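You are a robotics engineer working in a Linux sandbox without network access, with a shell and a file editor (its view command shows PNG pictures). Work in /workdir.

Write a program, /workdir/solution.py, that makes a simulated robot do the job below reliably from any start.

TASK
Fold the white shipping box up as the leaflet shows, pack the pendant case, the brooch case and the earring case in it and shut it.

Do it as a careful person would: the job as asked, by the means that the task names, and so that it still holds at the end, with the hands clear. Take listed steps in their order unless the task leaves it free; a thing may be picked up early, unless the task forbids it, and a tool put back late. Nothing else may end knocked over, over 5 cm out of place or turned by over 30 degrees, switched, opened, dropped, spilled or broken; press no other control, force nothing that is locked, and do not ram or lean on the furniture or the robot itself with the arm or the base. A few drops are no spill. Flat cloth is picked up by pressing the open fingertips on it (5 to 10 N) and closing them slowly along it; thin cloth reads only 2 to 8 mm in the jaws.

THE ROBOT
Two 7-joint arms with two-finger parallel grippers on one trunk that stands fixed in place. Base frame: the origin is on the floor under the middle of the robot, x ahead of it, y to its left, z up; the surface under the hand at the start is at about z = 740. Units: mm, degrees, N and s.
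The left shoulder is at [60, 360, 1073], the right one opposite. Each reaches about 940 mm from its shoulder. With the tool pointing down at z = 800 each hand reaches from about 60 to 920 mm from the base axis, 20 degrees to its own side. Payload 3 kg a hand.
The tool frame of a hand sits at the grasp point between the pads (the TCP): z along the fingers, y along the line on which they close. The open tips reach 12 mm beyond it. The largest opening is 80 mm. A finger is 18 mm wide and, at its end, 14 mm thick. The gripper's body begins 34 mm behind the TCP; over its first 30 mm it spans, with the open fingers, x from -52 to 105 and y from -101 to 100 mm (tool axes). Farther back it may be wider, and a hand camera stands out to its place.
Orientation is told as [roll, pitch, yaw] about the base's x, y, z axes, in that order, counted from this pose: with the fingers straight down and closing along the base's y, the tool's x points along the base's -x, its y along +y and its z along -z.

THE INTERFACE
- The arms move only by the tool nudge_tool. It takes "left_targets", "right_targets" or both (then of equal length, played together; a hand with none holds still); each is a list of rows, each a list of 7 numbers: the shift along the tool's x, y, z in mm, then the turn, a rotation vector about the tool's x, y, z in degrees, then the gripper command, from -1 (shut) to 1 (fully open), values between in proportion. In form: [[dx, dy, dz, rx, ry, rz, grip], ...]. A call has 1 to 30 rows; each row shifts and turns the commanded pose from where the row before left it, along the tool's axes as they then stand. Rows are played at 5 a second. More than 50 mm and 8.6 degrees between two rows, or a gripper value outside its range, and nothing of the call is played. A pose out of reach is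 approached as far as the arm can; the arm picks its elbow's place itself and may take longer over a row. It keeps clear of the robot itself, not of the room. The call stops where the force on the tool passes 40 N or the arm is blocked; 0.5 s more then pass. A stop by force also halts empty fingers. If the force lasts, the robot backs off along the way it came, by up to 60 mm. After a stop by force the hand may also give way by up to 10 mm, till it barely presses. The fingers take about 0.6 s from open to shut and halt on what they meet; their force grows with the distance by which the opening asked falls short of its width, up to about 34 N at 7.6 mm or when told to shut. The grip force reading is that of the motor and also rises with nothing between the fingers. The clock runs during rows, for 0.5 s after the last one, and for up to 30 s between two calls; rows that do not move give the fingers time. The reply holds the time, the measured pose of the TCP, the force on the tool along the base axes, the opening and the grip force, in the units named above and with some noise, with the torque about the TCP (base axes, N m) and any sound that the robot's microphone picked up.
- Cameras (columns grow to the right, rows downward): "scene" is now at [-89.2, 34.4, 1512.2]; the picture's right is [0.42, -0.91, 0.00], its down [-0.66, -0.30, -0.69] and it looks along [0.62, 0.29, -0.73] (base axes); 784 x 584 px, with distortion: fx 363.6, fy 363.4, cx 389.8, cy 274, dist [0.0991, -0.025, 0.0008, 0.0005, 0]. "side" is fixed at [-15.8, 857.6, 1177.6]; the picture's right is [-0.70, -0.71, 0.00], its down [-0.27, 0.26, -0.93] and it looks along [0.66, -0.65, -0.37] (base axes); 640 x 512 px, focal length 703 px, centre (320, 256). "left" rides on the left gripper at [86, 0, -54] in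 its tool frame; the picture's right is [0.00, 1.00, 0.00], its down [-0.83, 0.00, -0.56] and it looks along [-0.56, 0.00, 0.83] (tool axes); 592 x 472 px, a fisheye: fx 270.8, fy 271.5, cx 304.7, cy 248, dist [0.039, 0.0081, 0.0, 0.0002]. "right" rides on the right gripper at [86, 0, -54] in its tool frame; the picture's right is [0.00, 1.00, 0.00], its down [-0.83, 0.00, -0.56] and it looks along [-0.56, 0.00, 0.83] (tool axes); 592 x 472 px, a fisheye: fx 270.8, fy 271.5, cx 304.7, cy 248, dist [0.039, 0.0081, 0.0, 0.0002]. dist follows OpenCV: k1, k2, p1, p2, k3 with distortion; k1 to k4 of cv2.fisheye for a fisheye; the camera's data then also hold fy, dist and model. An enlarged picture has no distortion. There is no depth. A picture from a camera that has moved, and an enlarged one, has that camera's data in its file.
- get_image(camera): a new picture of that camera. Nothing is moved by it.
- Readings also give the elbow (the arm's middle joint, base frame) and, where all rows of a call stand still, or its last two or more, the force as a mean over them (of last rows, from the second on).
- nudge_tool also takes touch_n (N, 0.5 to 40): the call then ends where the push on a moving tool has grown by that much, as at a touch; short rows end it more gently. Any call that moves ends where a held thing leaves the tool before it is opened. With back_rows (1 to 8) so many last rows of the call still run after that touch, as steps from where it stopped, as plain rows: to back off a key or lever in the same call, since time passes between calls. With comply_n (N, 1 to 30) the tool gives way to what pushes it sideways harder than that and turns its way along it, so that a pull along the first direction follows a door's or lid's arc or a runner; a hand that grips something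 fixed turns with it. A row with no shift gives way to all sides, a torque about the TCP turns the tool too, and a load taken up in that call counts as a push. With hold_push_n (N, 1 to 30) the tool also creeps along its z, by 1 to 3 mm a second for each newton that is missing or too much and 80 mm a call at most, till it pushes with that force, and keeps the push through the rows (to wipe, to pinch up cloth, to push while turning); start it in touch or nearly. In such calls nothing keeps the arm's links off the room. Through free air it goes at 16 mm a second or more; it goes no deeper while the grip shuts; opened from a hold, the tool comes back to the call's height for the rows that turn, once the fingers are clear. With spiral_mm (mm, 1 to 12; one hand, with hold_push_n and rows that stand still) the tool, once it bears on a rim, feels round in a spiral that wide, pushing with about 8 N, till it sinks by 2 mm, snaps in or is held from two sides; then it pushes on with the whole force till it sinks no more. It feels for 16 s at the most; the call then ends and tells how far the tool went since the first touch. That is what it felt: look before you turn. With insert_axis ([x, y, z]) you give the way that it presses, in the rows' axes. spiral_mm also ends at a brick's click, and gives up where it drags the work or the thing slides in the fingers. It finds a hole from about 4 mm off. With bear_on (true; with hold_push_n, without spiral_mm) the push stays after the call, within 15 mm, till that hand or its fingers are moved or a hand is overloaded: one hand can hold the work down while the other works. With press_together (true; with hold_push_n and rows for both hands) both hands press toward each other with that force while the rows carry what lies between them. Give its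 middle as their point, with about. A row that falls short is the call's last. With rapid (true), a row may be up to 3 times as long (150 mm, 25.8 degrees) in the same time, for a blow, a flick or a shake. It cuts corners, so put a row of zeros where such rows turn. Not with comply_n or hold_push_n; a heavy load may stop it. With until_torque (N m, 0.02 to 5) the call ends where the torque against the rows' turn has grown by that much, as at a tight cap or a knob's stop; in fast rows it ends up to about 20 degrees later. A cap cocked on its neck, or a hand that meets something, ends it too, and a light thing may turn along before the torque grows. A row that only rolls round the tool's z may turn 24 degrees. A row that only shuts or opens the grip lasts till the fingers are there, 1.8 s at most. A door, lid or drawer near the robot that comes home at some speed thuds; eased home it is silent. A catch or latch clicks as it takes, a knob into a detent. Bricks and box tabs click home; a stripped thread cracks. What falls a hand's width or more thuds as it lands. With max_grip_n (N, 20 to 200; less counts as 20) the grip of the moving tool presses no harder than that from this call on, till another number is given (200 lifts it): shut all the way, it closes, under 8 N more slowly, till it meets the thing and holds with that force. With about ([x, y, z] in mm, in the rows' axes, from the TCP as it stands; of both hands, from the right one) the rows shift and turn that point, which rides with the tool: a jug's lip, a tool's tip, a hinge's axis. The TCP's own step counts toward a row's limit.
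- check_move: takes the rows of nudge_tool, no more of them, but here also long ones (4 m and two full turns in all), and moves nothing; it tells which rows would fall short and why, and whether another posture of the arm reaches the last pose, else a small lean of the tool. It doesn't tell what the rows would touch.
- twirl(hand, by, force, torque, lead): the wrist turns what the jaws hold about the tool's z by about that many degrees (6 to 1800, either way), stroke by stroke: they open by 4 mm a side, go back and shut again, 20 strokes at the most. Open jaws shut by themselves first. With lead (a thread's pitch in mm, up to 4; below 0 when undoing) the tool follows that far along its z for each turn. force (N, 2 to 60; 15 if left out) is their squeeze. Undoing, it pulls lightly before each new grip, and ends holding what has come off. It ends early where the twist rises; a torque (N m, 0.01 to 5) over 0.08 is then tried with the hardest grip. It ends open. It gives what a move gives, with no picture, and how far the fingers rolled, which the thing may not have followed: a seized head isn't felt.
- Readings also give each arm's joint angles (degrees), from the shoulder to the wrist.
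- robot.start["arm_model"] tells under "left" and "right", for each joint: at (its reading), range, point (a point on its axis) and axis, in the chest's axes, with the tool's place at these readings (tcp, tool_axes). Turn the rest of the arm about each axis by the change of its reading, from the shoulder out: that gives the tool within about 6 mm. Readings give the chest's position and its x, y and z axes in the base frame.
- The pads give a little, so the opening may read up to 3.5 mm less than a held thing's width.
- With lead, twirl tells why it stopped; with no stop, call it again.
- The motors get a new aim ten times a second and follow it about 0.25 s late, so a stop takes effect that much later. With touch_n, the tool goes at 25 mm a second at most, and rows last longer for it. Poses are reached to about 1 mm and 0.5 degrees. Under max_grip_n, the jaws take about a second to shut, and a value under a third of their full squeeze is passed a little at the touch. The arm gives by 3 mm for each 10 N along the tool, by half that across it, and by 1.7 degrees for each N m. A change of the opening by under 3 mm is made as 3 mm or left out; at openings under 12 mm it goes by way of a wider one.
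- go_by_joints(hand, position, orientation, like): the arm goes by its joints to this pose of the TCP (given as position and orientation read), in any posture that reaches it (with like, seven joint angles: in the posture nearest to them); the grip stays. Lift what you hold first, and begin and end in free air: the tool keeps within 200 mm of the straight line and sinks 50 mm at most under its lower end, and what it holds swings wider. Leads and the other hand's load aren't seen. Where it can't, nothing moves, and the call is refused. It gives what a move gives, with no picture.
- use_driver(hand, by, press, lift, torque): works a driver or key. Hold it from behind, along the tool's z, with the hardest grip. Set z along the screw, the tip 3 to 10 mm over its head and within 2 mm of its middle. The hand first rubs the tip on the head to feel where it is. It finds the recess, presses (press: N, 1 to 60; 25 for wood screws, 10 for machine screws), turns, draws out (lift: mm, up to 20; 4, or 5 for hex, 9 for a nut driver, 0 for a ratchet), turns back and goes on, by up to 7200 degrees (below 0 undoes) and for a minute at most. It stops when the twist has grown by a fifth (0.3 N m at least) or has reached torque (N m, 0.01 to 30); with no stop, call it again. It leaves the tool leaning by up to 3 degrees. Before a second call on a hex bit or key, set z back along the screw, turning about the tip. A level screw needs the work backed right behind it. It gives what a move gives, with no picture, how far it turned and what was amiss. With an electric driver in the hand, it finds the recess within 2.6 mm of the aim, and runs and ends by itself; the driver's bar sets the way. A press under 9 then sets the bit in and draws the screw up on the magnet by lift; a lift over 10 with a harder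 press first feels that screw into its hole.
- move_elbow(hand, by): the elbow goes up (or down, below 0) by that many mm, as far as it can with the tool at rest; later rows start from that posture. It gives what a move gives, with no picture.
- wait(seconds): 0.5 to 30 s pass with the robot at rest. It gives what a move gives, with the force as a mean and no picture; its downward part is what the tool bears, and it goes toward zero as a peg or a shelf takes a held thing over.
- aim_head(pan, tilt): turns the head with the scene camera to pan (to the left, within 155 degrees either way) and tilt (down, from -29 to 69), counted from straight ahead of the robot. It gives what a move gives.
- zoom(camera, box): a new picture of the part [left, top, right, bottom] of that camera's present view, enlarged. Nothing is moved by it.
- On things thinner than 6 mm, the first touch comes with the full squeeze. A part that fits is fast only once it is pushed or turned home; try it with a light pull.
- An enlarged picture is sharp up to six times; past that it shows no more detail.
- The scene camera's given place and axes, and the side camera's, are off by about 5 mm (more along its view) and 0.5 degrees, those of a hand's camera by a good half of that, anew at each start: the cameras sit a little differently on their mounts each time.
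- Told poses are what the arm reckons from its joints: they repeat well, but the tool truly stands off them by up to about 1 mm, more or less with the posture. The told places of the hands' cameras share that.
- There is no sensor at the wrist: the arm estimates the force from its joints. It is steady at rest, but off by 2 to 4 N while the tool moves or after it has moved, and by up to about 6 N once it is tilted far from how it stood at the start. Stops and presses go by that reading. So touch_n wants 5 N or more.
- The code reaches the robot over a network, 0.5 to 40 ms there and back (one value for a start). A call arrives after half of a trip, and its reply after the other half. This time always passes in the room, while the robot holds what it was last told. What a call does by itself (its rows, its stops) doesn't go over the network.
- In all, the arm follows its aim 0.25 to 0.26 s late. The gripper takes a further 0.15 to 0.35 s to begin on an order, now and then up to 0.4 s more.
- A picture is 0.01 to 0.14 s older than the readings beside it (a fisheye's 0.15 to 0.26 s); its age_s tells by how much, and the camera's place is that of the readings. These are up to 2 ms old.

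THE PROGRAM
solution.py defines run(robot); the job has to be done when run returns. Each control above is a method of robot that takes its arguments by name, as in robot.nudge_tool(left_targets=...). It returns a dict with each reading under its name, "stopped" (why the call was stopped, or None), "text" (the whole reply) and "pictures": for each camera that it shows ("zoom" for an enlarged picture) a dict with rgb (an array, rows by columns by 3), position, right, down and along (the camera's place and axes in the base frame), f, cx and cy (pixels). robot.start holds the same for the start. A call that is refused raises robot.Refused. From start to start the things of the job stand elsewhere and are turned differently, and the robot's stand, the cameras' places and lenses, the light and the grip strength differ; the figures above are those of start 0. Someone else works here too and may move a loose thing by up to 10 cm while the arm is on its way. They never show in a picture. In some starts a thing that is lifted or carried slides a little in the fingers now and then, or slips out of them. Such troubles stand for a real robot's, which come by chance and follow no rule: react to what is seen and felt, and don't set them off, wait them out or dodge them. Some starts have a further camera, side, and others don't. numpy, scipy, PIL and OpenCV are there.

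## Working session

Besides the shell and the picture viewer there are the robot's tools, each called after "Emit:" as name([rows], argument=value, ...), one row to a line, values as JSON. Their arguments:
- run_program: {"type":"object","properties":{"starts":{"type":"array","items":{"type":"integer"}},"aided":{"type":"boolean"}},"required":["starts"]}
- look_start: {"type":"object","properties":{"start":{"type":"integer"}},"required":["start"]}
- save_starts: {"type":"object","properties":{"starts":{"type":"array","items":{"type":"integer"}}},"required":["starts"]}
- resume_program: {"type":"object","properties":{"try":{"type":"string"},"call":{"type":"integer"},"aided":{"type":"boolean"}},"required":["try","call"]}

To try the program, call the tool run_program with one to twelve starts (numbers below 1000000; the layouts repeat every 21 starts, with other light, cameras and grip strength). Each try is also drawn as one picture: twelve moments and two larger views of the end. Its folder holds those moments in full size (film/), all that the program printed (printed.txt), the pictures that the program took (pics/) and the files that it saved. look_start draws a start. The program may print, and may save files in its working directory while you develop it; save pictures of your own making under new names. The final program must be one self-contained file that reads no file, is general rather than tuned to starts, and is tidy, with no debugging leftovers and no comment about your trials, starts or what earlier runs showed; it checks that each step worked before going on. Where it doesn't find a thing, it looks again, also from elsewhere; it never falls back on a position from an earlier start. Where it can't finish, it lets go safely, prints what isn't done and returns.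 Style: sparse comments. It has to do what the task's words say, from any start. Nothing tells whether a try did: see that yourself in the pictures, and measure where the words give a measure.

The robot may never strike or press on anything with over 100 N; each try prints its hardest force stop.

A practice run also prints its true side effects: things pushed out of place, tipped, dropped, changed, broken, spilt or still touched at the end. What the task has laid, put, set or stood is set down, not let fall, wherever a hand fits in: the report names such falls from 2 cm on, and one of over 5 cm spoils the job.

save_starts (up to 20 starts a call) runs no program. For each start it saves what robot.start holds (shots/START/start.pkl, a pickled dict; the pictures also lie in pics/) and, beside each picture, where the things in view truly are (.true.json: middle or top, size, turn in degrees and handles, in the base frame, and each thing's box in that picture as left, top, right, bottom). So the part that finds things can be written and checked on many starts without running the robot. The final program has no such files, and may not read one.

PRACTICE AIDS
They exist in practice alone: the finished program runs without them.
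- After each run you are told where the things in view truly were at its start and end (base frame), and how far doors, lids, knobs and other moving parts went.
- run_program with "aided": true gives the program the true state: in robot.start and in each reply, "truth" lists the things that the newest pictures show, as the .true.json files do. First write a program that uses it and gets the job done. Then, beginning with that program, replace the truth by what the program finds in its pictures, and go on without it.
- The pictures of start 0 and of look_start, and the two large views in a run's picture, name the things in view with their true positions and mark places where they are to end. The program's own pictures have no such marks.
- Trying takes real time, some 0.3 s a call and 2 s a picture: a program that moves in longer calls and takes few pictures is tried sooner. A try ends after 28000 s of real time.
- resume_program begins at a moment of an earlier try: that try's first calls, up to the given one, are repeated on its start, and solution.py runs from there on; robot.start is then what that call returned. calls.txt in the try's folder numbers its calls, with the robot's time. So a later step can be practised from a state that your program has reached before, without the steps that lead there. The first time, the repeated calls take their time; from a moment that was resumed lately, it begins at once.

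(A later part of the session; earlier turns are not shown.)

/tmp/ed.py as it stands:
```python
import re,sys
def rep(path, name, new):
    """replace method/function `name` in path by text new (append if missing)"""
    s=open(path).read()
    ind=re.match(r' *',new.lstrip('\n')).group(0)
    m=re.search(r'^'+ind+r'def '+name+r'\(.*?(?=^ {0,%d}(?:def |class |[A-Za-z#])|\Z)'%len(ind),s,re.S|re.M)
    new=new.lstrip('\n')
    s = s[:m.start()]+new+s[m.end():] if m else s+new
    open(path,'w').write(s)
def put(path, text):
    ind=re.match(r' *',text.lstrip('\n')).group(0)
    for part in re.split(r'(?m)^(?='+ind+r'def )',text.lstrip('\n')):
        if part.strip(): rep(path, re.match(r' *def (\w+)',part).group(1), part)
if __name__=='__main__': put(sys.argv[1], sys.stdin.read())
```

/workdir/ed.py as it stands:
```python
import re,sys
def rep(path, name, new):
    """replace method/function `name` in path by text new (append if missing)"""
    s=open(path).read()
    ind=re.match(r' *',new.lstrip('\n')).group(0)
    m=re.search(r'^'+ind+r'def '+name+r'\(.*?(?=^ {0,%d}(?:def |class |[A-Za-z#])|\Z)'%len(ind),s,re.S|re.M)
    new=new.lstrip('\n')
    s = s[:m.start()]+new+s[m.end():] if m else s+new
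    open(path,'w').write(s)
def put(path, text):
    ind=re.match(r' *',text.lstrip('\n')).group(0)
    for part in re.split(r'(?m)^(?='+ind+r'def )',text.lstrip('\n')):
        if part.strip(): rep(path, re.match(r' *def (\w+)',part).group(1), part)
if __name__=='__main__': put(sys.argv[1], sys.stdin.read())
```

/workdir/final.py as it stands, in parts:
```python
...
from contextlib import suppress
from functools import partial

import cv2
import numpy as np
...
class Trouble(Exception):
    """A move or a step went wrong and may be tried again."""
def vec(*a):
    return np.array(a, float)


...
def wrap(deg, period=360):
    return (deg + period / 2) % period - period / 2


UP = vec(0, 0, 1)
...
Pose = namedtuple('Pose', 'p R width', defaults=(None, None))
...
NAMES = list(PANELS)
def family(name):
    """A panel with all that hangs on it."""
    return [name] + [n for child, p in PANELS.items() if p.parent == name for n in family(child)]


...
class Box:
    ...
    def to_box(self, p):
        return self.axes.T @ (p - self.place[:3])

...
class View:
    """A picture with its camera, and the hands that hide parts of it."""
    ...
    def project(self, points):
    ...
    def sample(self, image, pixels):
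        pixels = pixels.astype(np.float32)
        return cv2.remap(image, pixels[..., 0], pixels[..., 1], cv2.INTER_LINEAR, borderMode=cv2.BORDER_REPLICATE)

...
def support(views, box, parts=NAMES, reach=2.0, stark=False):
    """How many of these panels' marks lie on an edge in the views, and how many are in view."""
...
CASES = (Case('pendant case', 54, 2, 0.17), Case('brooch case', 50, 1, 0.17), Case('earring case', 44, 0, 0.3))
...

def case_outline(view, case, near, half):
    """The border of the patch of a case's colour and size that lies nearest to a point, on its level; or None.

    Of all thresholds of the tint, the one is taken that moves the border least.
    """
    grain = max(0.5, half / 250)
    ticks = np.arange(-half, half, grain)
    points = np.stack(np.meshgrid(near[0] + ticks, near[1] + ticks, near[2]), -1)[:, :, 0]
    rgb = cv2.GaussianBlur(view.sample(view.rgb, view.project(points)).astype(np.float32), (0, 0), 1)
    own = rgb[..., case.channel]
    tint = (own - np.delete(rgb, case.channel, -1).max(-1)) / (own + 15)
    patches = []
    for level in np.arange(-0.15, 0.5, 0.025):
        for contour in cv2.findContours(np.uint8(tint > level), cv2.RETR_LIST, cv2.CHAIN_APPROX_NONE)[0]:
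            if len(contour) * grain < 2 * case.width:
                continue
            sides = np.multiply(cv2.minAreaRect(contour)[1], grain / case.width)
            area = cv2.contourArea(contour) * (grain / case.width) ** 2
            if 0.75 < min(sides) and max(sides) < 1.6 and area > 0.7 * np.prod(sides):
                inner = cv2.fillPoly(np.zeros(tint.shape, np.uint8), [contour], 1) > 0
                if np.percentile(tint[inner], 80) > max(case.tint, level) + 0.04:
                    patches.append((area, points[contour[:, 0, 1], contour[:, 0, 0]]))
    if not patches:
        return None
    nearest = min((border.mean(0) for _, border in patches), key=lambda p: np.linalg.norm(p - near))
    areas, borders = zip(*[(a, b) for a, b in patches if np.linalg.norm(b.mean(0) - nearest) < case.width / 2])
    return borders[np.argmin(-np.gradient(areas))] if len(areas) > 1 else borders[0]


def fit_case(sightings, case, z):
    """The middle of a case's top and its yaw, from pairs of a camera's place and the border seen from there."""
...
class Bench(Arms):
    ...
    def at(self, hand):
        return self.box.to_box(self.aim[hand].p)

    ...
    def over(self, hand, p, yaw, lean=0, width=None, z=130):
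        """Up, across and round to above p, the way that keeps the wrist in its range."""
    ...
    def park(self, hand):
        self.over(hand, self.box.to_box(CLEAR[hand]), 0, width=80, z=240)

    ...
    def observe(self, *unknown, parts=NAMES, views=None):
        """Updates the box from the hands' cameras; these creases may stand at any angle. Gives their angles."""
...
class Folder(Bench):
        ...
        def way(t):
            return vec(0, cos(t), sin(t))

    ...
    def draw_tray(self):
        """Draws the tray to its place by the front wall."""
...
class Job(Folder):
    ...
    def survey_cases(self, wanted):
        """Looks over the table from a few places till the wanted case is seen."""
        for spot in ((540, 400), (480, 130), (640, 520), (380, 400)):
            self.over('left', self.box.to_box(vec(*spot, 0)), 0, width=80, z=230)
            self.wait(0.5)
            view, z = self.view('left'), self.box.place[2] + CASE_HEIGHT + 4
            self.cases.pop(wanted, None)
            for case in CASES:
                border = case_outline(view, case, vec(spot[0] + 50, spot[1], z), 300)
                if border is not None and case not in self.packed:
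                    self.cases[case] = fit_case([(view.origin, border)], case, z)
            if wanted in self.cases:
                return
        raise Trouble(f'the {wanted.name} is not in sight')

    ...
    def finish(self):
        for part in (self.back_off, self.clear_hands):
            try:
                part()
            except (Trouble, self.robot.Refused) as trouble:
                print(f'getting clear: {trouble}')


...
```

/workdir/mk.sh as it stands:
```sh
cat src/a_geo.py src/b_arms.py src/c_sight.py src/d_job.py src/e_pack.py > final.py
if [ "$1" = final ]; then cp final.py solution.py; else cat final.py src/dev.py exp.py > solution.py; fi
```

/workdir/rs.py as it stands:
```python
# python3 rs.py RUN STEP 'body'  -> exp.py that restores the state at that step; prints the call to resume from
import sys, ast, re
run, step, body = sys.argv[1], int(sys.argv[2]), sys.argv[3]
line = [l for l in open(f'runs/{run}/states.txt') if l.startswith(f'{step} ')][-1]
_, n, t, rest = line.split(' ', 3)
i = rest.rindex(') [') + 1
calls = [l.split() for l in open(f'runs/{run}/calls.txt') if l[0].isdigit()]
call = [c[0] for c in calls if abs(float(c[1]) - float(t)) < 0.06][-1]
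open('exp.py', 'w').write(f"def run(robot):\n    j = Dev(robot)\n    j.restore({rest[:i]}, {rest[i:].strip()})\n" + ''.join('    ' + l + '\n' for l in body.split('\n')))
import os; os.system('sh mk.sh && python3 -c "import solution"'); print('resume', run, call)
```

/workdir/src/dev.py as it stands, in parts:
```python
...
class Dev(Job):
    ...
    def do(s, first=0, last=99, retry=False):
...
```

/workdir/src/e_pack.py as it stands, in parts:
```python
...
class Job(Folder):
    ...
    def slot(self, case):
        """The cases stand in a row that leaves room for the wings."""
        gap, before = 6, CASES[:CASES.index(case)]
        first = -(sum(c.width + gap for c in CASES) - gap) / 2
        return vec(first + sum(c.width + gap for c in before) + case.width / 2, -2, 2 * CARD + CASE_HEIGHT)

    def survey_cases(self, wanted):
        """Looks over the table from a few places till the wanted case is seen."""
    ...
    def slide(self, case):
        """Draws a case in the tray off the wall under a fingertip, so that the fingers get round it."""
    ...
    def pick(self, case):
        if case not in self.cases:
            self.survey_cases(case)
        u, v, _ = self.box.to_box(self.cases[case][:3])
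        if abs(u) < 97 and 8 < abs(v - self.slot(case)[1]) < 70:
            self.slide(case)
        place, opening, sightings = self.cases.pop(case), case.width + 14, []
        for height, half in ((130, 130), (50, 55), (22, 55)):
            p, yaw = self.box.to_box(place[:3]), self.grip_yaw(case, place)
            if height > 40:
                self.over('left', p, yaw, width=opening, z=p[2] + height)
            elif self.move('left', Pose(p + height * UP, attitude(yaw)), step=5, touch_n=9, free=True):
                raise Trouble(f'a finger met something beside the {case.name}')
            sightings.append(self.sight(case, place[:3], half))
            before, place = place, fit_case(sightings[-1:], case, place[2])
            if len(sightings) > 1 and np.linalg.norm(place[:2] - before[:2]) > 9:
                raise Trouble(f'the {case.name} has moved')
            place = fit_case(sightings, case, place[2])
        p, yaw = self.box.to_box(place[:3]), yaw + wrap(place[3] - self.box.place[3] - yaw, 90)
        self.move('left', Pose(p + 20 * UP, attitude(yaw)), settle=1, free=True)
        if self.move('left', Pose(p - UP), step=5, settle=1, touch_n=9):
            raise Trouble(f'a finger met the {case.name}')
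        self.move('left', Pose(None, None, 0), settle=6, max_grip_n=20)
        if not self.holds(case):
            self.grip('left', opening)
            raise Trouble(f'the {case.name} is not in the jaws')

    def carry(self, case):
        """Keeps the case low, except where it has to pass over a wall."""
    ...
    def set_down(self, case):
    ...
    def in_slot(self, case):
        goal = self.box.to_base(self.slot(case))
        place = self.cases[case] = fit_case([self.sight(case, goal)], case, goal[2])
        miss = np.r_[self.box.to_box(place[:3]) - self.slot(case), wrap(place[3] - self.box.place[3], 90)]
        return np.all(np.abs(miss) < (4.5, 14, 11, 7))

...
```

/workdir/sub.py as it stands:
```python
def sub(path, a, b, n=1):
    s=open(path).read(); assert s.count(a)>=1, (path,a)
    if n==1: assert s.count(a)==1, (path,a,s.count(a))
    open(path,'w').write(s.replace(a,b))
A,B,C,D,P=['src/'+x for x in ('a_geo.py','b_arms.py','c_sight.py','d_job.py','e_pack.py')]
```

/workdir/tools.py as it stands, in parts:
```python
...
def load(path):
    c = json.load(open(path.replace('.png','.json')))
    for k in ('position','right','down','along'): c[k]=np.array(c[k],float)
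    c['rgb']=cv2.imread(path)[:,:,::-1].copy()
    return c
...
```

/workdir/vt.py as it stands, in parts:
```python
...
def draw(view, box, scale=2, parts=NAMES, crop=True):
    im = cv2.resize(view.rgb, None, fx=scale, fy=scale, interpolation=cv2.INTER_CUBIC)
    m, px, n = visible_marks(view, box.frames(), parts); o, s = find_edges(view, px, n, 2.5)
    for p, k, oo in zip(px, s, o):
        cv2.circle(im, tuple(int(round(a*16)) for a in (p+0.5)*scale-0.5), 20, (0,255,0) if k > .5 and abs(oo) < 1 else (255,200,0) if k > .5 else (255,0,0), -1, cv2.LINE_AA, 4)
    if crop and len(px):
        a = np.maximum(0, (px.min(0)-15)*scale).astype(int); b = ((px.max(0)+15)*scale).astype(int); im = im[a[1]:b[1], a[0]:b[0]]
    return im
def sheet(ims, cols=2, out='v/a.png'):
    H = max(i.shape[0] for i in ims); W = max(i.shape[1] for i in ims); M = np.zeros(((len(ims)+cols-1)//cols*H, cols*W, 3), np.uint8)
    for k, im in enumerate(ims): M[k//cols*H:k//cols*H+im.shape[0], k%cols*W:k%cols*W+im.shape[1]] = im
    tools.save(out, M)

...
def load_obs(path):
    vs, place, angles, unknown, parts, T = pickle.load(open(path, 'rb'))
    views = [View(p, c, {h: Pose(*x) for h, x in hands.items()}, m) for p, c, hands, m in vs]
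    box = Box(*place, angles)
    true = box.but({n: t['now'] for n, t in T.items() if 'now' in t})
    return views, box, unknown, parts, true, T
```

Emit:
resume_program(try="081_start46", call=469, aided=true)

```text
start 46: the program ran to its end; ended at 955 s after 96 calls; force stops 5, the hardest at 70 N; side effects: order pendant was dropped, not set down; pendant case was let fall 6 cm into its place; picture: runs/084_start46/film.png
truly, at the start (base frame, mm): white shipping box middle [620.0, 120.0, 741.0], turned -180.0 degrees; pendant case middle [630.0, 396.0, 756.0], turned 47.0 degrees; white shipping box inside top [620.0, 118.0, 743.0], turned -180.0 degrees; brooch case middle [563.0, 448.0, 756.0], turned 53.0 degrees; earring case middle [497.0, 498.0, 756.0], turned 58.0 degrees; order board middle [563.0, 448.0, 743.0], turned 53.0 degrees; white shipping box right front ear middle [499.0, 217.0, 741.0], turned to -0.0 degrees (shut 90.0, open 0.0); white shipping box right back ear middle [500.0, 24.0, 741.0], turned to 0.0 degrees (shut 90.0, open 0.0); white shipping box right side middle [499.0, 120.0, 741.0], turned to 0.0 degrees (shut 90.0, open 0.0); white shipping box inner wall middle [620.0, 270.0, 741.0], turned to 0.0 degrees (shut 90.0, open 0.0); white shipping box right lid wing middle [510.0, -70.0, 741.0], turned to 0.0 degrees (shut 90.0, open 0.0); white shipping box wall top middle [620.0, 243.0, 741.0], turned to -0.0 degrees (shut 90.0, open 0.0); white shipping box front wall middle [620.0, 215.0, 741.0], turned to -0.0 degrees (shut 90.0, open 0.0); white shipping box back wall middle [620.0, 24.0, 741.0], turned to -0.0 degrees (shut 90.0, open 0.0); white shipping box lid middle [620.0, -67.0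, 741.0], turned to 0.0 degrees (shut 90.0, open 0.0); white shipping box lid flap middle [620.0, -153.0, 741.0], turned to 0.0 degrees (shut 90.0, open 0.0)
truly, at the end (base frame, mm): white shipping box middle [505.0, 107.0, 741.0], turned -180.0 degrees; pendant case middle [450.0, 132.0, 753.0], turned 90.0 degrees; white shipping box inside top [505.0, 105.0, 743.0], turned -180.0 degrees; brooch case middle [563.0, 448.0, 756.0], turned 53.0 degrees; earring case middle [497.0, 498.0, 756.0], turned 58.0 degrees; white shipping box lid flap middle [506.0, -94.0, 882.0], turned to 63.1 degrees (shut 90.0, open 0.0); white shipping box lid middle [505.0, -50.0, 818.0], turned to -0.1 degrees (shut 90.0, open 0.0); white shipping box right lid wing middle [416.0, -40.0, 834.0], turned to 97.3 degrees (shut 90.0, open 0.0); white shipping box left lid wing middle [596.0, -39.0, 834.0], turned to 93.5 degrees (shut 90.0, open 0.0); white shipping box wall top middle [504.0, 176.0, 790.0], turned to 80.2 degrees (shut 90.0, open 0.0); white shipping box front wall middle [504.0, 179.0, 766.0], turned to 89.5 degrees (shut 90.0, open 0.0); white shipping box inner wall middle [504.0, 172.0, 767.0], turned to 98.8 degrees (shut 90.0, open 0.0); white shipping box right front ear middle [437.0, 175.0, 766.0], turned to 89.6 degrees (shut 90.0, open 0.0); white shipping box back wall middle [505.0, 18.0, 758.0], turned to 42.1 degrees (shut 90.0, open 0.0); white shipping box right back ear middle [435.0, 40.0, 766.0], turned to 92.7 degrees (shut 90.0, open 0.0); white shipping box left back ear middle [575.0, 40.0, 766.0], turned to 91.6 degrees (shut 90.0, open 0.0)
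truly, parts that move: white shipping box right front ear turns from 90 (shut) to 0 (open) degrees: -0 at the start, -0 to 89.6 on the way, 89.6 at the end; white shipping box right back ear turns from 90 (shut) to 0 (open) degrees: 0 at the start, 0 to 92.7 on the way, 92.7 at the end; white shipping box right side turns from 90 (shut) to 0 (open) degrees: 0 at the start, 0 to 88.8 on the way, 88.8 at the end; white shipping box inner wall turns from 90 (shut) to 0 (open) degrees: 0 at the start, 0 to 98.8 on the way, 98.8 at the end; white shipping box right lid wing turns from 90 (shut) to 0 (open) degrees: 0 at the start, 0 to 97.3 on the way, 97.3 at the end; white shipping box wall top turns from 90 (shut) to 0 (open) degrees: -0 at the start, -0 to 80.2 on the way, 80.2 at the end; white shipping box front wall turns from 90 (shut) to 0 (open) degrees: -0 at the start, -0 to 89.5 on the way, 89.5 at the end; white shipping box back wall turns from 90 (shut) to 0 (open) degrees: -0 at the start, -0 to 42.5 on the way, 42.1 at the end
  dropped pendant case (array([-52.5,  29.9,  12.4]), 90.0, 0)
packing the pendant case: dropped
packing the pendant case: stopped in row 4 (left hand): the force on the tool passed its limit at 53 N (the readings are from after the stop); the commanded pose is now the measured one
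packing the pendant case: stopped in row 5 (left hand): the force on the tool passed its limit at 40 N (the readings are from after the stop); the commanded pose is now the measured one
packing the pendant case: stopped in row 10 (left hand): the force on the tool passed its limit at 64 N (the readings are from after the stop); the commanded pose is now the measured one
packing the pendant case: stopped in row 8 (left hand): the force on the tool passed its limit at 58 N (the readings are from after the stop); the commanded pose is now the measured one
packing the pendant case: stopped in row 6 (left hand): the force on the tool passed its limit at 70 N (the readings are from after the stop); the commanded pose is now the measured one
TROUBLE 947.7 gave up
```

```bash
cd /workdir; python3 - <<'E'
import re
from sub import *
s=open(P).read()
m=re.search(r'^    def slide\(.*?(?=^    def )',s,re.S|re.M); open(P,'w').write(s[:m.start()]+s[m.end():])
sub(P,"""        if case not in self.cases:
            self.survey_cases(case)
        u, v, _ = self.box.to_box(self.cases[case][:3])
        if abs(u) < 97 and 8 < abs(v - self.slot(case)[1]) < 70:
            self.slide(case)
""","")
sub(P,"(4.5, 14, 11, 7)","(4.5, 59 - case.width / 2, 11, 7)")
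E
python3 ed.py src/e_pack.py <<'E'
    def pack(self, case):
        """A case that has slipped into the tray beside a wall can't be gripped, and stays if it is not in the way."""
        self.draw_tray()
        self.park('right')
        self.packed.discard(case)
        if case not in self.cases:
            self.survey_cases(case)
        u, v, _ = self.box.to_box(self.cases[case][:3])
        if abs(u) < 97 and 10 < abs(v) < 72:
            self.over('left', (u, v), 0, width=80)
        else:
            self.pick(case)
            self.observe()
            self.carry(case)
            self.set_down(case)
        if not self.in_slot(case):
            raise Trouble(f'the {case.name} does not lie in its place')
        self.packed.add(case)

E
sed -i "1s/.*/drops = {'pendant case': (26, 80), 'brooch case': (3, 80), 'earring case': (112, 80)}/" drop.txt; python3 rs.py 081_start46 10 "$(cat drop.txt)"
```

```text
resume 081_start46 469
```

Emit:
resume_program(try="081_start46", call=469, aided=true)

```text
start 46: the program ran to its end; ended at 978 s after 166 calls; force stops 0; side effects: order pendant was dropped, not set down; order brooch was dropped, not set down; pendant case was let fall 6 cm into its place; brooch case was let fall 6 cm into its place; picture: runs/085_start46/film.png
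truly, at the start (base frame, mm): white shipping box middle [620.0, 120.0, 741.0], turned -180.0 degrees; pendant case middle [630.0, 396.0, 756.0], turned 47.0 degrees; white shipping box inside top [620.0, 118.0, 743.0], turned -180.0 degrees; brooch case middle [563.0, 448.0, 756.0], turned 53.0 degrees; earring case middle [497.0, 498.0, 756.0], turned 58.0 degrees; order board middle [563.0, 448.0, 743.0], turned 53.0 degrees; white shipping box right front ear middle [499.0, 217.0, 741.0], turned to -0.0 degrees (shut 90.0, open 0.0); white shipping box right back ear middle [500.0, 24.0, 741.0], turned to 0.0 degrees (shut 90.0, open 0.0); white shipping box right side middle [499.0, 120.0, 741.0], turned to 0.0 degrees (shut 90.0, open 0.0); white shipping box inner wall middle [620.0, 270.0, 741.0], turned to 0.0 degrees (shut 90.0, open 0.0); white shipping box right lid wing middle [510.0, -70.0, 741.0], turned to 0.0 degrees (shut 90.0, open 0.0); white shipping box wall top middle [620.0, 243.0, 741.0], turned to -0.0 degrees (shut 90.0, open 0.0); white shipping box front wall middle [620.0, 215.0, 741.0], turned to -0.0 degrees (shut 90.0, open 0.0); white shipping box back wall middle [620.0, 24.0, 741.0], turned to -0.0 degrees (shut 90.0, open 0.0); white shipping box lid middle [620.0, -67.0, 741.0], turned to 0.0 degrees (shut 90.0, open 0.0); white shipping box lid flap middle [620.0, -153.0, 741.0], turned to 0.0 degrees (shut 90.0, open 0.0)
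truly, at the end (base frame, mm): white shipping box middle [502.0, 117.0, 741.0], turned -180.0 degrees; pendant case middle [448.0, 143.0, 753.0], turned 90.0 degrees; white shipping box inside top [502.0, 115.0, 743.0], turned -180.0 degrees; brooch case middle [508.0, 121.0, 753.0], turned 90.0 degrees; earring case middle [497.0, 498.0, 756.0], turned 58.0 degrees; white shipping box lid flap middle [503.0, -83.0, 882.0], turned to 63.1 degrees (shut 90.0, open 0.0); white shipping box lid middle [502.0, -39.0, 819.0], turned to -0.0 degrees (shut 90.0, open 0.0); white shipping box right lid wing middle [413.0, -30.0, 834.0], turned to 97.3 degrees (shut 90.0, open 0.0); white shipping box left lid wing middle [593.0, -29.0, 834.0], turned to 93.6 degrees (shut 90.0, open 0.0); white shipping box wall top middle [502.0, 186.0, 790.0], turned to 80.2 degrees (shut 90.0, open 0.0); white shipping box front wall middle [502.0, 189.0, 766.0], turned to 89.5 degrees (shut 90.0, open 0.0); white shipping box inner wall middle [502.0, 182.0, 767.0], turned to 98.8 degrees (shut 90.0, open 0.0); white shipping box right front ear middle [434.0, 185.0, 766.0], turned to 89.6 degrees (shut 90.0, open 0.0); white shipping box back wall middle [502.0, 28.0, 758.0], turned to 42.4 degrees (shut 90.0, open 0.0); white shipping box right back ear middle [432.0, 50.0, 766.0], turned to 92.7 degrees (shut 90.0, open 0.0); white shipping box left back ear middle [572.0, 50.0, 766.0], turned to 91.6 degrees (shut 90.0, open 0.0)
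truly, parts that move: white shipping box right front ear turns from 90 (shut) to 0 (open) degrees: -0 at the start, -0 to 89.6 on the way, 89.6 at the end; white shipping box right back ear turns from 90 (shut) to 0 (open) degrees: 0 at the start, 0 to 92.7 on the way, 92.7 at the end; white shipping box right side turns from 90 (shut) to 0 (open) degrees: 0 at the start, 0 to 88.8 on the way, 88.8 at the end; white shipping box inner wall turns from 90 (shut) to 0 (open) degrees: 0 at the start, 0 to 98.8 on the way, 98.8 at the end; white shipping box right lid wing turns from 90 (shut) to 0 (open) degrees: 0 at the start, 0 to 97.3 on the way, 97.3 at the end; white shipping box wall top turns from 90 (shut) to 0 (open) degrees: -0 at the start, -0 to 80.2 on the way, 80.2 at the end; white shipping box front wall turns from 90 (shut) to 0 (open) degrees: -0 at the start, -0 to 89.5 on the way, 89.5 at the end; white shipping box back wall turns from 90 (shut) to 0 (open) degrees: -0 at the start, -0 to 42.5 on the way, 42.4 at the end
  dropped pendant case (array([-54.3,  26. ,  12.4]), 90.0, 0)
packing the pendant case: dropped
  dropped brooch case (array([ 5.1,  3.8, 12.4]), 90.0, 0)
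packing the brooch case: dropped
packing the brooch case: the brooch case is not where it was
packing the brooch case: the brooch case is not where it was
packing the brooch case: the brooch case is not where it was
packing the brooch case: the brooch case is not where it was
packing the brooch case: the brooch case is not where it was
TROUBLE 972.1 gave up
```

```bash
cd /workdir; cat > tc.py <<'E'
from vt import *
import glob
fs=sorted(glob.glob(sys.argv[1]+'/case*.pkl'))[int(sys.argv[2]):int(sys.argv[3])]
ims=[]
for f in fs:
    pic,m,name,near,half,t,pose=pickle.load(open(f,'rb'))
    v=View(pic,'left',{'left':Pose(*pose)},m); case=[c for c in CASES if c.name==name][0]
    b=case_outline(v,case,near,half); print(f[-7:],name,near,half,t and t['centre'],b is not None)
    im=v.rgb.copy(); cv2.circle(im,tuple(int(a) for a in v.project(near)),4,(255,0,0),-1)
    if b is not None:
        for p in v.project(b): cv2.circle(im,(int(p[0]),int(p[1])),1,(255,255,0),-1)
    ims.append(im)
sheet(ims,2)
E
ls runs/085_start46/case* | wc -l; python3 tc.py runs/085_start46 7 9
```

```text
22
023.pkl brooch case [509.66 113.28 756.8 ] 130 [508.0, 121.0, 753.0] True
024.pkl brooch case [510.45 121.16 757.36] 55 [508.0, 121.0, 753.0] True
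```

View /workdir/v/a.png

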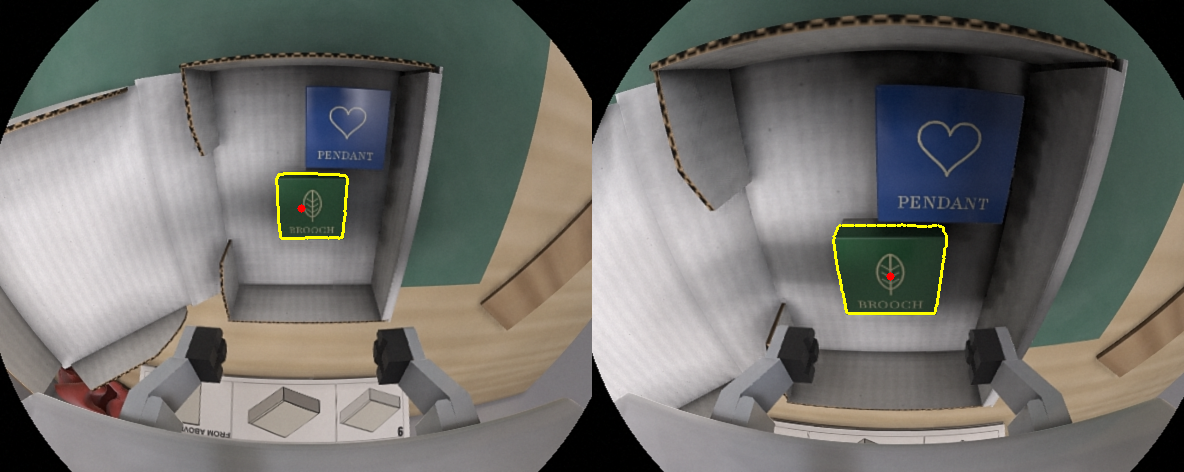

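```bash
cd /workdir; python3 tc.py runs/085_start46 9 10; cat > tc2.py <<'E'
from vt import *
pic,m,name,near,half,t,pose=pickle.load(open(sys.argv[1],'rb'))
view=View(pic,'left',{'left':Pose(*pose)},m); case=[c for c in CASES if c.name==name][0]
grain = max(0.5, half / 250); ticks = np.arange(-half, half, grain)
points = np.stack(np.meshgrid(near[0] + ticks, near[1] + ticks, near[2]), -1)[:, :, 0]
rgb = cv2.GaussianBlur(view.sample(view.rgb, view.project(points)).astype(np.float32), (0, 0), 1)
own = rgb[..., case.channel]; tint = (own - np.delete(rgb, case.channel, -1).max(-1)) / (own + 15)
c=len(ticks)//2; print(np.percentile(tint[c-40:c+40,c-40:c+40],[20,50,80,95]), rgb[c+30,c+30])
sheet([cv2.resize(view.rgb,(444,354)),cv2.resize(rgb.astype(np.uint8),(354,354)),cv2.resize(np.dstack([np.uint8(np.clip(tint*600+60,0,255))]*3),(354,354))],3)
E
python3 tc2.py runs/085_start46/case025.pkl
```

```text
025.pkl brooch case [507.38 121.04 763.74] 55 [508.0, 121.0, 753.0] False
[0.15 0.17 0.19 0.23] [56.59 65.03 53.32]
```

View /workdir/v/a.png

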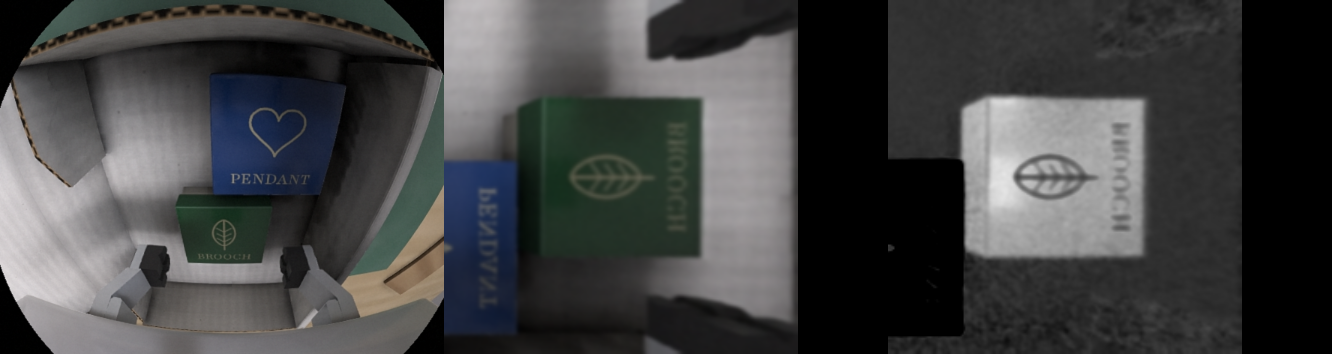

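```bash
cd /workdir; cat > tc3.py <<'E'
from vt import *
import glob,collections
S=collections.defaultdict(list)
for f in sorted(glob.glob('runs/07[89]_*/case*.pkl')+glob.glob('runs/08*/case*.pkl')):
    pic,m,name,near,half,t,pose=pickle.load(open(f,'rb'))
    if not t or t['tilt']>20: continue
    view=View(pic,'left',{},m); case=[c for c in CASES if c.name==name][0]
    ticks=np.arange(-14,14,0.7); c=vec(*t['centre'])+10*UP
    points = np.stack(np.meshgrid(c[0] + ticks, c[1] + ticks, c[2]), -1)[:, :, 0]
    rgb = cv2.GaussianBlur(view.sample(view.rgb, view.project(points)).astype(np.float32), (0, 0), 1)
    own = rgb[..., case.channel]; tint = (own - np.delete(rgb, case.channel, -1).max(-1)) / (own + 15)
    S[name].append((round(float(np.percentile(tint,80)),2),f[5:16]))
for k,v in S.items(): v.sort(); print(k,len(v),v[:2],v[len(v)//20],v[len(v)//2],v[-1])
# false patches in the wide views with low thresholds
n=collections.Counter()
for f in sorted(glob.glob('runs/080_*/obs0[0-9]0.pkl')+glob.glob('runs/080_*/obs0[0-9]5.pkl')):
    views,box,u,parts,true,T=load_obs(f)
    for case in CASES:
        v=views[0]; near=vec(*v.origin[:2],764)+(100,0,0)
        b=case_outline(v,case._replace(tint=case.tint*0.5),near,300)
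        if b is not None:
            t=T.get(case.name); ok=(t and np.linalg.norm(b.mean(0)[:2]-t['centre'][:2])<25)
            n[case.name,bool(ok)]+=1
            if not ok: print(f[5:],case.name,b.mean(0),t and t['centre'])
print(n)
E
time python3 tc3.py 2>&1 | tail -22
```

```text
pendant case 120 [(0.14, '080_start54'), (0.23, '080_start47')] (0.26, '080_start49') (0.34, '080_start45') (0.4, '080_start46')
brooch case 101 [(0.15, '080_start46'), (0.15, '080_start52')] (0.17, '080_start51') (0.26, '080_start48') (0.32, '080_start51')
earring case 78 [(0.37, '080_start46'), (0.39, '078_start23')] (0.4, '080_start53') (0.54, '078_start29') (0.6, '080_start51')
080_start43/obs075.pkl brooch case [605.64   6.58 764.  ] [682.0, 449.0, 756.0]
080_start45/obs015.pkl earring case [ 890.6  -242.94  764.  ] [672.0, 420.0, 756.0]
080_start47/obs035.pkl brooch case [338.67  76.52 764.  ] [610.0, 447.0, 756.0]
080_start47/obs075.pkl brooch case [607.21   6.22 764.  ] [610.0, 447.0, 756.0]
080_start48/obs015.pkl earring case [ 896.85 -240.77  764.  ] [794.0, 431.0, 756.0]
080_start49/obs015.pkl earring case [ 892.18 -245.38  764.  ] [754.0, 437.0, 756.0]
080_start49/obs035.pkl brooch case [598.74 189.92 764.  ] [673.0, 451.0, 756.0]
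080_start51/obs035.pkl brooch case [332.32  75.93 764.  ] [585.0, 412.0, 756.0]
080_start53/obs015.pkl earring case [ 892.23 -237.45  764.  ] [723.0, 515.0, 756.0]
080_start53/obs035.pkl brooch case [599.81 196.51 764.  ] [671.0, 451.0, 756.0]
080_start53/obs045.pkl brooch case [330.36  75.7  764.  ] [671.0, 451.0, 756.0]
080_start54/obs075.pkl brooch case [605.    5.5 764. ] [641.0, 438.0, 756.0]
Counter({('brooch case', True): 40, ('pendant case', True): 40, ('earring case', True): 27, ('brooch case', False): 8, ('earring case', False): 4})
real	0m16.374s
user	0m14.345s
sys	0m3.647s
```

```bash
cd /workdir; python3 - <<'E'
from sub import *
sub(C,"def case_outline(view, case, near, half):","def case_outline(view, case, near, half, strict=0.4):")
sub(C,"max(case.tint, level) + 0.04","max(strict * case.tint, level) + 0.04")
sub(C,"""    Of all thresholds of the tint, the one is taken that moves the border least.
""","""    The patch needs the share strict of the case's full tint. Of all thresholds of the tint, the one is taken
    that moves the border least.
""")
sub(P,"        for spot in ((540, 400), (480, 130), (640, 520), (380, 400)):","        for strict, spot in product((1, 0.7), ((540, 400), (480, 130), (640, 520), (380, 400))):")
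sub(P,"vec(spot[0] + 50, spot[1], z), 300)","vec(spot[0] + 50, spot[1], z), 300, strict)")
sub(A,"from functools import partial\n","from functools import partial\nfrom itertools import product\n")
E
sh mk.sh; cat > tc4.py <<'E'
from vt import *
import glob,collections
E=collections.defaultdict(list)
for f in sorted(glob.glob('runs/08*/case*.pkl')):
    pic,m,name,near,half,t,pose=pickle.load(open(f,'rb'))
    if not t or t['tilt']>20: continue
    view=View(pic,'left',{},m); case=[c for c in CASES if c.name==name][0]
    b=case_outline(view,case,near,half)
    if b is None: print('none',f,near,t['centre']); continue
    x=fit_case([(view.origin,b)],case,near[2]); e=np.r_[x[:3]-t['centre']-10*UP,wrap(x[3]-t['yaw'],90)]
    E[name].append(np.abs(e))
for k,v in E.items(): print(k,len(v),np.median(v,0),np.max(v,0))
E
python3 tc4.py; sed -i "1s/.*/drops = {'pendant case': (26, 80), 'brooch case': (3, 80), 'earring case': (112, 80)}/" drop.txt; python3 rs.py 081_start46 10 "$(cat drop.txt)"
```

```text
pendant case 88 [0.94 0.39 1.35 0.3 ] [3.73 1.37 4.43 1.28]
brooch case 83 [1.93 0.28 2.1  0.3 ] [4.16 1.94 6.36 1.42]
earring case 60 [2.1  0.38 1.94 0.31] [7.61 1.74 8.03 1.4 ]
resume 081_start46 469
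```

Emit:
resume_program(try="081_start46", call=469, aided=true)

```text
start 46: the program ran to its end; ended at 1061 s after 205 calls; force stops 0; side effects: order pendant was dropped, not set down; order brooch was dropped, not set down; pendant case was let fall 6 cm into its place; brooch case was let fall 5 cm into its place; picture: runs/086_start46/film.png
truly, at the start (base frame, mm): white shipping box middle [620.0, 120.0, 741.0], turned -180.0 degrees; pendant case middle [630.0, 396.0, 756.0], turned 47.0 degrees; white shipping box inside top [620.0, 118.0, 743.0], turned -180.0 degrees; brooch case middle [563.0, 448.0, 756.0], turned 53.0 degrees; earring case middle [497.0, 498.0, 756.0], turned 58.0 degrees; order board middle [563.0, 448.0, 743.0], turned 53.0 degrees; white shipping box right front ear middle [499.0, 217.0, 741.0], turned to -0.0 degrees (shut 90.0, open 0.0); white shipping box right back ear middle [500.0, 24.0, 741.0], turned to 0.0 degrees (shut 90.0, open 0.0); white shipping box right side middle [499.0, 120.0, 741.0], turned to 0.0 degrees (shut 90.0, open 0.0); white shipping box inner wall middle [620.0, 270.0, 741.0], turned to 0.0 degrees (shut 90.0, open 0.0); white shipping box right lid wing middle [510.0, -70.0, 741.0], turned to 0.0 degrees (shut 90.0, open 0.0); white shipping box wall top middle [620.0, 243.0, 741.0], turned to -0.0 degrees (shut 90.0, open 0.0); white shipping box front wall middle [620.0, 215.0, 741.0], turned to -0.0 degrees (shut 90.0, open 0.0); white shipping box back wall middle [620.0, 24.0, 741.0], turned to -0.0 degrees (shut 90.0, open 0.0); white shipping box lid middle [620.0, -67.0, 741.0], turned to 0.0 degrees (shut 90.0, open 0.0); white shipping box lid flap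 middle [620.0, -153.0, 741.0], turned to 0.0 degrees (shut 90.0, open 0.0)
truly, at the end (base frame, mm): white shipping box middle [503.0, 118.0, 741.0], turned -180.0 degrees; pendant case middle [450.0, 144.0, 753.0], turned 90.0 degrees; white shipping box inside top [503.0, 116.0, 743.0], turned -180.0 degrees; brooch case middle [508.0, 115.0, 753.0], turned 89.0 degrees; earring case middle [563.0, 115.0, 753.0], turned 180.0 degrees; white shipping box wall top middle [503.0, 186.0, 790.0], turned to 80.3 degrees (shut 90.0, open 0.0); white shipping box front wall middle [503.0, 189.0, 766.0], turned to 89.5 degrees (shut 90.0, open 0.0); white shipping box inner wall middle [503.0, 182.0, 767.0], turned to 98.7 degrees (shut 90.0, open 0.0); white shipping box lid flap middle [503.0, 178.0, 769.0], turned to 86.6 degrees (shut 90.0, open 0.0); white shipping box right front ear middle [435.0, 186.0, 766.0], turned to 89.6 degrees (shut 90.0, open 0.0); white shipping box lid middle [503.0, 111.0, 789.0], turned to 93.1 degrees (shut 90.0, open 0.0); white shipping box back wall middle [503.0, 45.0, 766.0], turned to 87.4 degrees (shut 90.0, open 0.0); white shipping box right back ear middle [433.0, 49.0, 766.0], turned to 89.6 degrees (shut 90.0, open 0.0); white shipping box left back ear middle [573.0, 49.0, 766.0], turned to 89.7 degrees (shut 90.0, open 0.0); white shipping box right lid wing middle [413.0, 113.0, 771.0], turned to 96.9 degrees (shut 90.0, open 0.0); white shipping box right side middle [406.0, 117.0, 766.0], turned to 89.3 degrees (shut 90.0, open 0.0)
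truly, parts that move: white shipping box right front ear turns from 90 (shut) to 0 (open) degrees: -0 at the start, -0 to 89.6 on the way, 89.6 at the end; white shipping box right back ear turns from 90 (shut) to 0 (open) degrees: 0 at the start, 0 to 92.7 on the way, 89.6 at the end; white shipping box right side turns from 90 (shut) to 0 (open) degrees: 0 at the start, 0 to 89.3 on the way, 89.3 at the end; white shipping box inner wall turns from 90 (shut) to 0 (open) degrees: 0 at the start, 0 to 98.8 on the way, 98.7 at the end; white shipping box right lid wing turns from 90 (shut) to 0 (open) degrees: 0 at the start, 0 to 97.3 on the way, 96.9 at the end; white shipping box wall top turns from 90 (shut) to 0 (open) degrees: -0 at the start, -0 to 80.3 on the way, 80.3 at the end; white shipping box front wall turns from 90 (shut) to 0 (open) degrees: -0 at the start, -0 to 89.8 on the way, 89.5 at the end; white shipping box back wall turns from 90 (shut) to 0 (open) degrees: -0 at the start, -0 to 90.6 on the way, 87.4 at the end
  dropped pendant case (array([-53.3,  26.4,  12.4]), 90.0, 0)
packing the pendant case: dropped
  dropped brooch case (array([ 3.6,  3.6, 12.4]), 90.0, 0)
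packing the brooch case: dropped
  dropped earring case (array([ 58.4, 112.7,   9.4]), 89.0, 0)
packing the earring case: dropped
```

```bash
cd /workdir; cat > brk.txt <<'E'
j.clicks = 2
real = j.move
stops = [lambda h, p: h == 'right' and len(p) == 3, lambda h, p: h == 'left' and len(p) == 2 and abs(p[1].p[2] - 90) < 40 and p[1].R is not None and j.at('right')[1] > -100]
def move(hand, *poses, **k):
    if stops and stops[0](hand, poses) and k.get('step') == 5:
        stops.pop(0); j.true('break', 'lid', 'back', 'flap'); raise Trouble('injected')
    return real(hand, *poses, **k)
j.move = move
j.do(14, 14, retry=True)
j.finish()
E
python3 rs.py 086_start46 14 "$(cat brk.txt)"
```

```text
resume 086_start46 639
```

Emit:
resume_program(try="086_start46", call=639, aided=true)

```text
start 46: the program ran to its end; ended at 1127 s after 98 calls; force stops 0; side effects: order pendant was dropped, not set down; order brooch was dropped, not set down; pendant case was let fall 6 cm into its place; brooch case was let fall 5 cm into its place; picture: runs/087_start46/film.png
truly, at the start (base frame, mm): white shipping box middle [620.0, 120.0, 741.0], turned -180.0 degrees; pendant case middle [630.0, 396.0, 756.0], turned 47.0 degrees; white shipping box inside top [620.0, 118.0, 743.0], turned -180.0 degrees; brooch case middle [563.0, 448.0, 756.0], turned 53.0 degrees; earring case middle [497.0, 498.0, 756.0], turned 58.0 degrees; order board middle [563.0, 448.0, 743.0], turned 53.0 degrees; white shipping box right front ear middle [499.0, 217.0, 741.0], turned to -0.0 degrees (shut 90.0, open 0.0); white shipping box right back ear middle [500.0, 24.0, 741.0], turned to 0.0 degrees (shut 90.0, open 0.0); white shipping box right side middle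 [499.0, 120.0, 741.0], turned to 0.0 degrees (shut 90.0, open 0.0); white shipping box inner wall middle [620.0, 270.0, 741.0], turned to 0.0 degrees (shut 90.0, open 0.0); white shipping box right lid wing middle [510.0, -70.0, 741.0], turned to 0.0 degrees (shut 90.0, open 0.0); white shipping box wall top middle [620.0, 243.0, 741.0], turned to -0.0 degrees (shut 90.0, open 0.0); white shipping box front wall middle [620.0, 215.0, 741.0], turned to -0.0 degrees (shut 90.0, open 0.0); white shipping box back wall middle [620.0, 24.0, 741.0], turned to -0.0 degrees (shut 90.0, open 0.0); white shipping box lid middle [620.0, -67.0, 741.0], turned to 0.0 degrees (shut 90.0, open 0.0); white shipping box lid flap middle [620.0, -153.0, 741.0], turned to 0.0 degrees (shut 90.0, open 0.0)
truly, at the end (base frame, mm): white shipping box middle [504.0, 143.0, 741.0], turned 178.0 degrees; pendant case middle [451.0, 170.0, 753.0], turned 89.0 degrees; white shipping box inside top [503.0, 141.0, 743.0], turned 178.0 degrees; brooch case middle [508.0, 139.0, 753.0], turned 87.0 degrees; earring case middle [563.0, 137.0, 753.0], turned 178.0 degrees; white shipping box lid flap middle [500.0, 23.0, 920.0], turned to 63.1 degrees (shut 90.0, open 0.0); white shipping box lid middle [500.0, 24.0, 842.0], turned to 27.5 degrees (shut 90.0, open 0.0); white shipping box wall top middle [505.0, 211.0, 790.0], turned to 80.3 degrees (shut 90.0, open 0.0); white shipping box right lid wing middle [411.0, 43.0, 849.0], turned to 97.3 degrees (shut 90.0, open 0.0); white shipping box front wall middle [505.0, 215.0, 766.0], turned to 89.5 degrees (shut 90.0, open 0.0); white shipping box inner wall middle [505.0, 208.0, 767.0], turned to 98.7 degrees (shut 90.0, open 0.0); white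 shipping box left lid wing middle [592.0, 38.0, 849.0], turned to 93.5 degrees (shut 90.0, open 0.0); white shipping box right front ear middle [438.0, 213.0, 766.0], turned to 89.6 degrees (shut 90.0, open 0.0); white shipping box right side middle [407.0, 145.0, 766.0], turned to 88.8 degrees (shut 90.0, open 0.0); white shipping box left side middle [600.0, 140.0, 766.0], turned to 88.8 degrees (shut 90.0, open 0.0); white shipping box back wall middle [501.0, 55.0, 760.0], turned to 48.7 degrees (shut 90.0, open 0.0)
truly, parts that move: white shipping box right front ear turns from 90 (shut) to 0 (open) degrees: -0 at the start, -0 to 89.7 on the way, 89.6 at the end; white shipping box right back ear turns from 90 (shut) to 0 (open) degrees: 0 at the start, 0 to 92.7 on the way, 92.6 at the end; white shipping box right side turns from 90 (shut) to 0 (open) degrees: 0 at the start, 0 to 88.8 on the way, 88.8 at the end; white shipping box inner wall turns from 90 (shut) to 0 (open) degrees: 0 at the start, 0 to 98.8 on the way, 98.7 at the end; white shipping box right lid wing turns from 90 (shut) to 0 (open) degrees: 0 at the start, 0 to 97.3 on the way, 97.3 at the end; white shipping box wall top turns from 90 (shut) to 0 (open) degrees: -0 at the start, -0 to 80.3 on the way, 80.3 at the end; white shipping box front wall turns from 90 (shut) to 0 (open) degrees: -0 at the start, -0 to 89.8 on the way, 89.5 at the end; white shipping box back wall turns from 90 (shut) to 0 (open) degrees: -0 at the start, -0 to 90.6 on the way, 48.7 at the end
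  # 1022 break [ -0.2 118.7  89.7] [0. 1. 2.] w79.7 g0  ba=90.6 fl=63.1 li=52.6
shutting the lid: injected
  LOST o6
shutting the lid: the box is not in sight
  LOST o13
shutting the lid: the box is not where it was
  LOST o17
shutting the lid: the box is not where it was
  LOST o21
shutting the lid: the box is not where it was
  LOST o25
shutting the lid: the box is not where it was
TROUBLE 1115.5 gave up
```

```bash
cd /workdir; cat runs/087_start46/out.txt | cut -c1-170 | head -8; grep -A12 "shut:12" runs/087_start46/log.txt | grep -v wait: | cut -c1-120 | head -12; cat > t10.py <<'E'
from vt import *
views, box, u, parts, true, T = load_obs(sys.argv[1])
b=T['']; true.place[[0,1,3]]=(*b['centre'][:2],wrap(b['yaw']+180))
print(u,box.place,true.place,{k:round(v) for k,v in true.angles.items() if k in family('back')},support(views,true,NAMES,3,True))
sheet([draw(v,true,1,crop=False) for v in views],2)
E
python3 t10.py runs/087_start46/obs013.pkl
```

```text
== 14 shutting the lid t=997.9
  1005 o2 [501.7 116.2   0.1] e[-0.3 -0.8  0.1] 314/550 s0.68/299 in=116/99 nfe=79/90
  1035 o6 [501.7 116.2   0.1] e[ -2.3 -26.8   2.1] 78/647 s0.15/375 ba=43/49 li=0/28
  1048 o11 [503.1 115.3  -0.8] e[ -0.9 -27.7   1.2] 194/503 s0.47/358 ba=59/49 li=27/28 nfe=85/90
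  1056 o13 [503.1 115.3  -0.8] e[ -0.9 -27.7   1.2] 67/564 s0.16/315
  1069 o15 [504.2 114.3  -1.3] e[  0.2 -28.7   0.7] 208/526 s0.49/373 ba=59/49 li=27/28
  1076 o17 [504.2 114.3  -1.3] e[  0.2 -28.7   0.7] 73/561 s0.18/315
  1088 o19 [503.6 114.   -1.7] e[ -0.4 -29.    0.3] 214/543 s0.46/394 ba=59/49 li=25/28 fl=68/63 fw=84/94
() [503.11 115.33 740.64  -0.84] [504.   143.   740.64  -2.  ] {'back': 49, 'lid': 28, 'flap': 63, 'near wing': 97, 'far wing': 90} (np.float64(118.44074166210073), 240)
```

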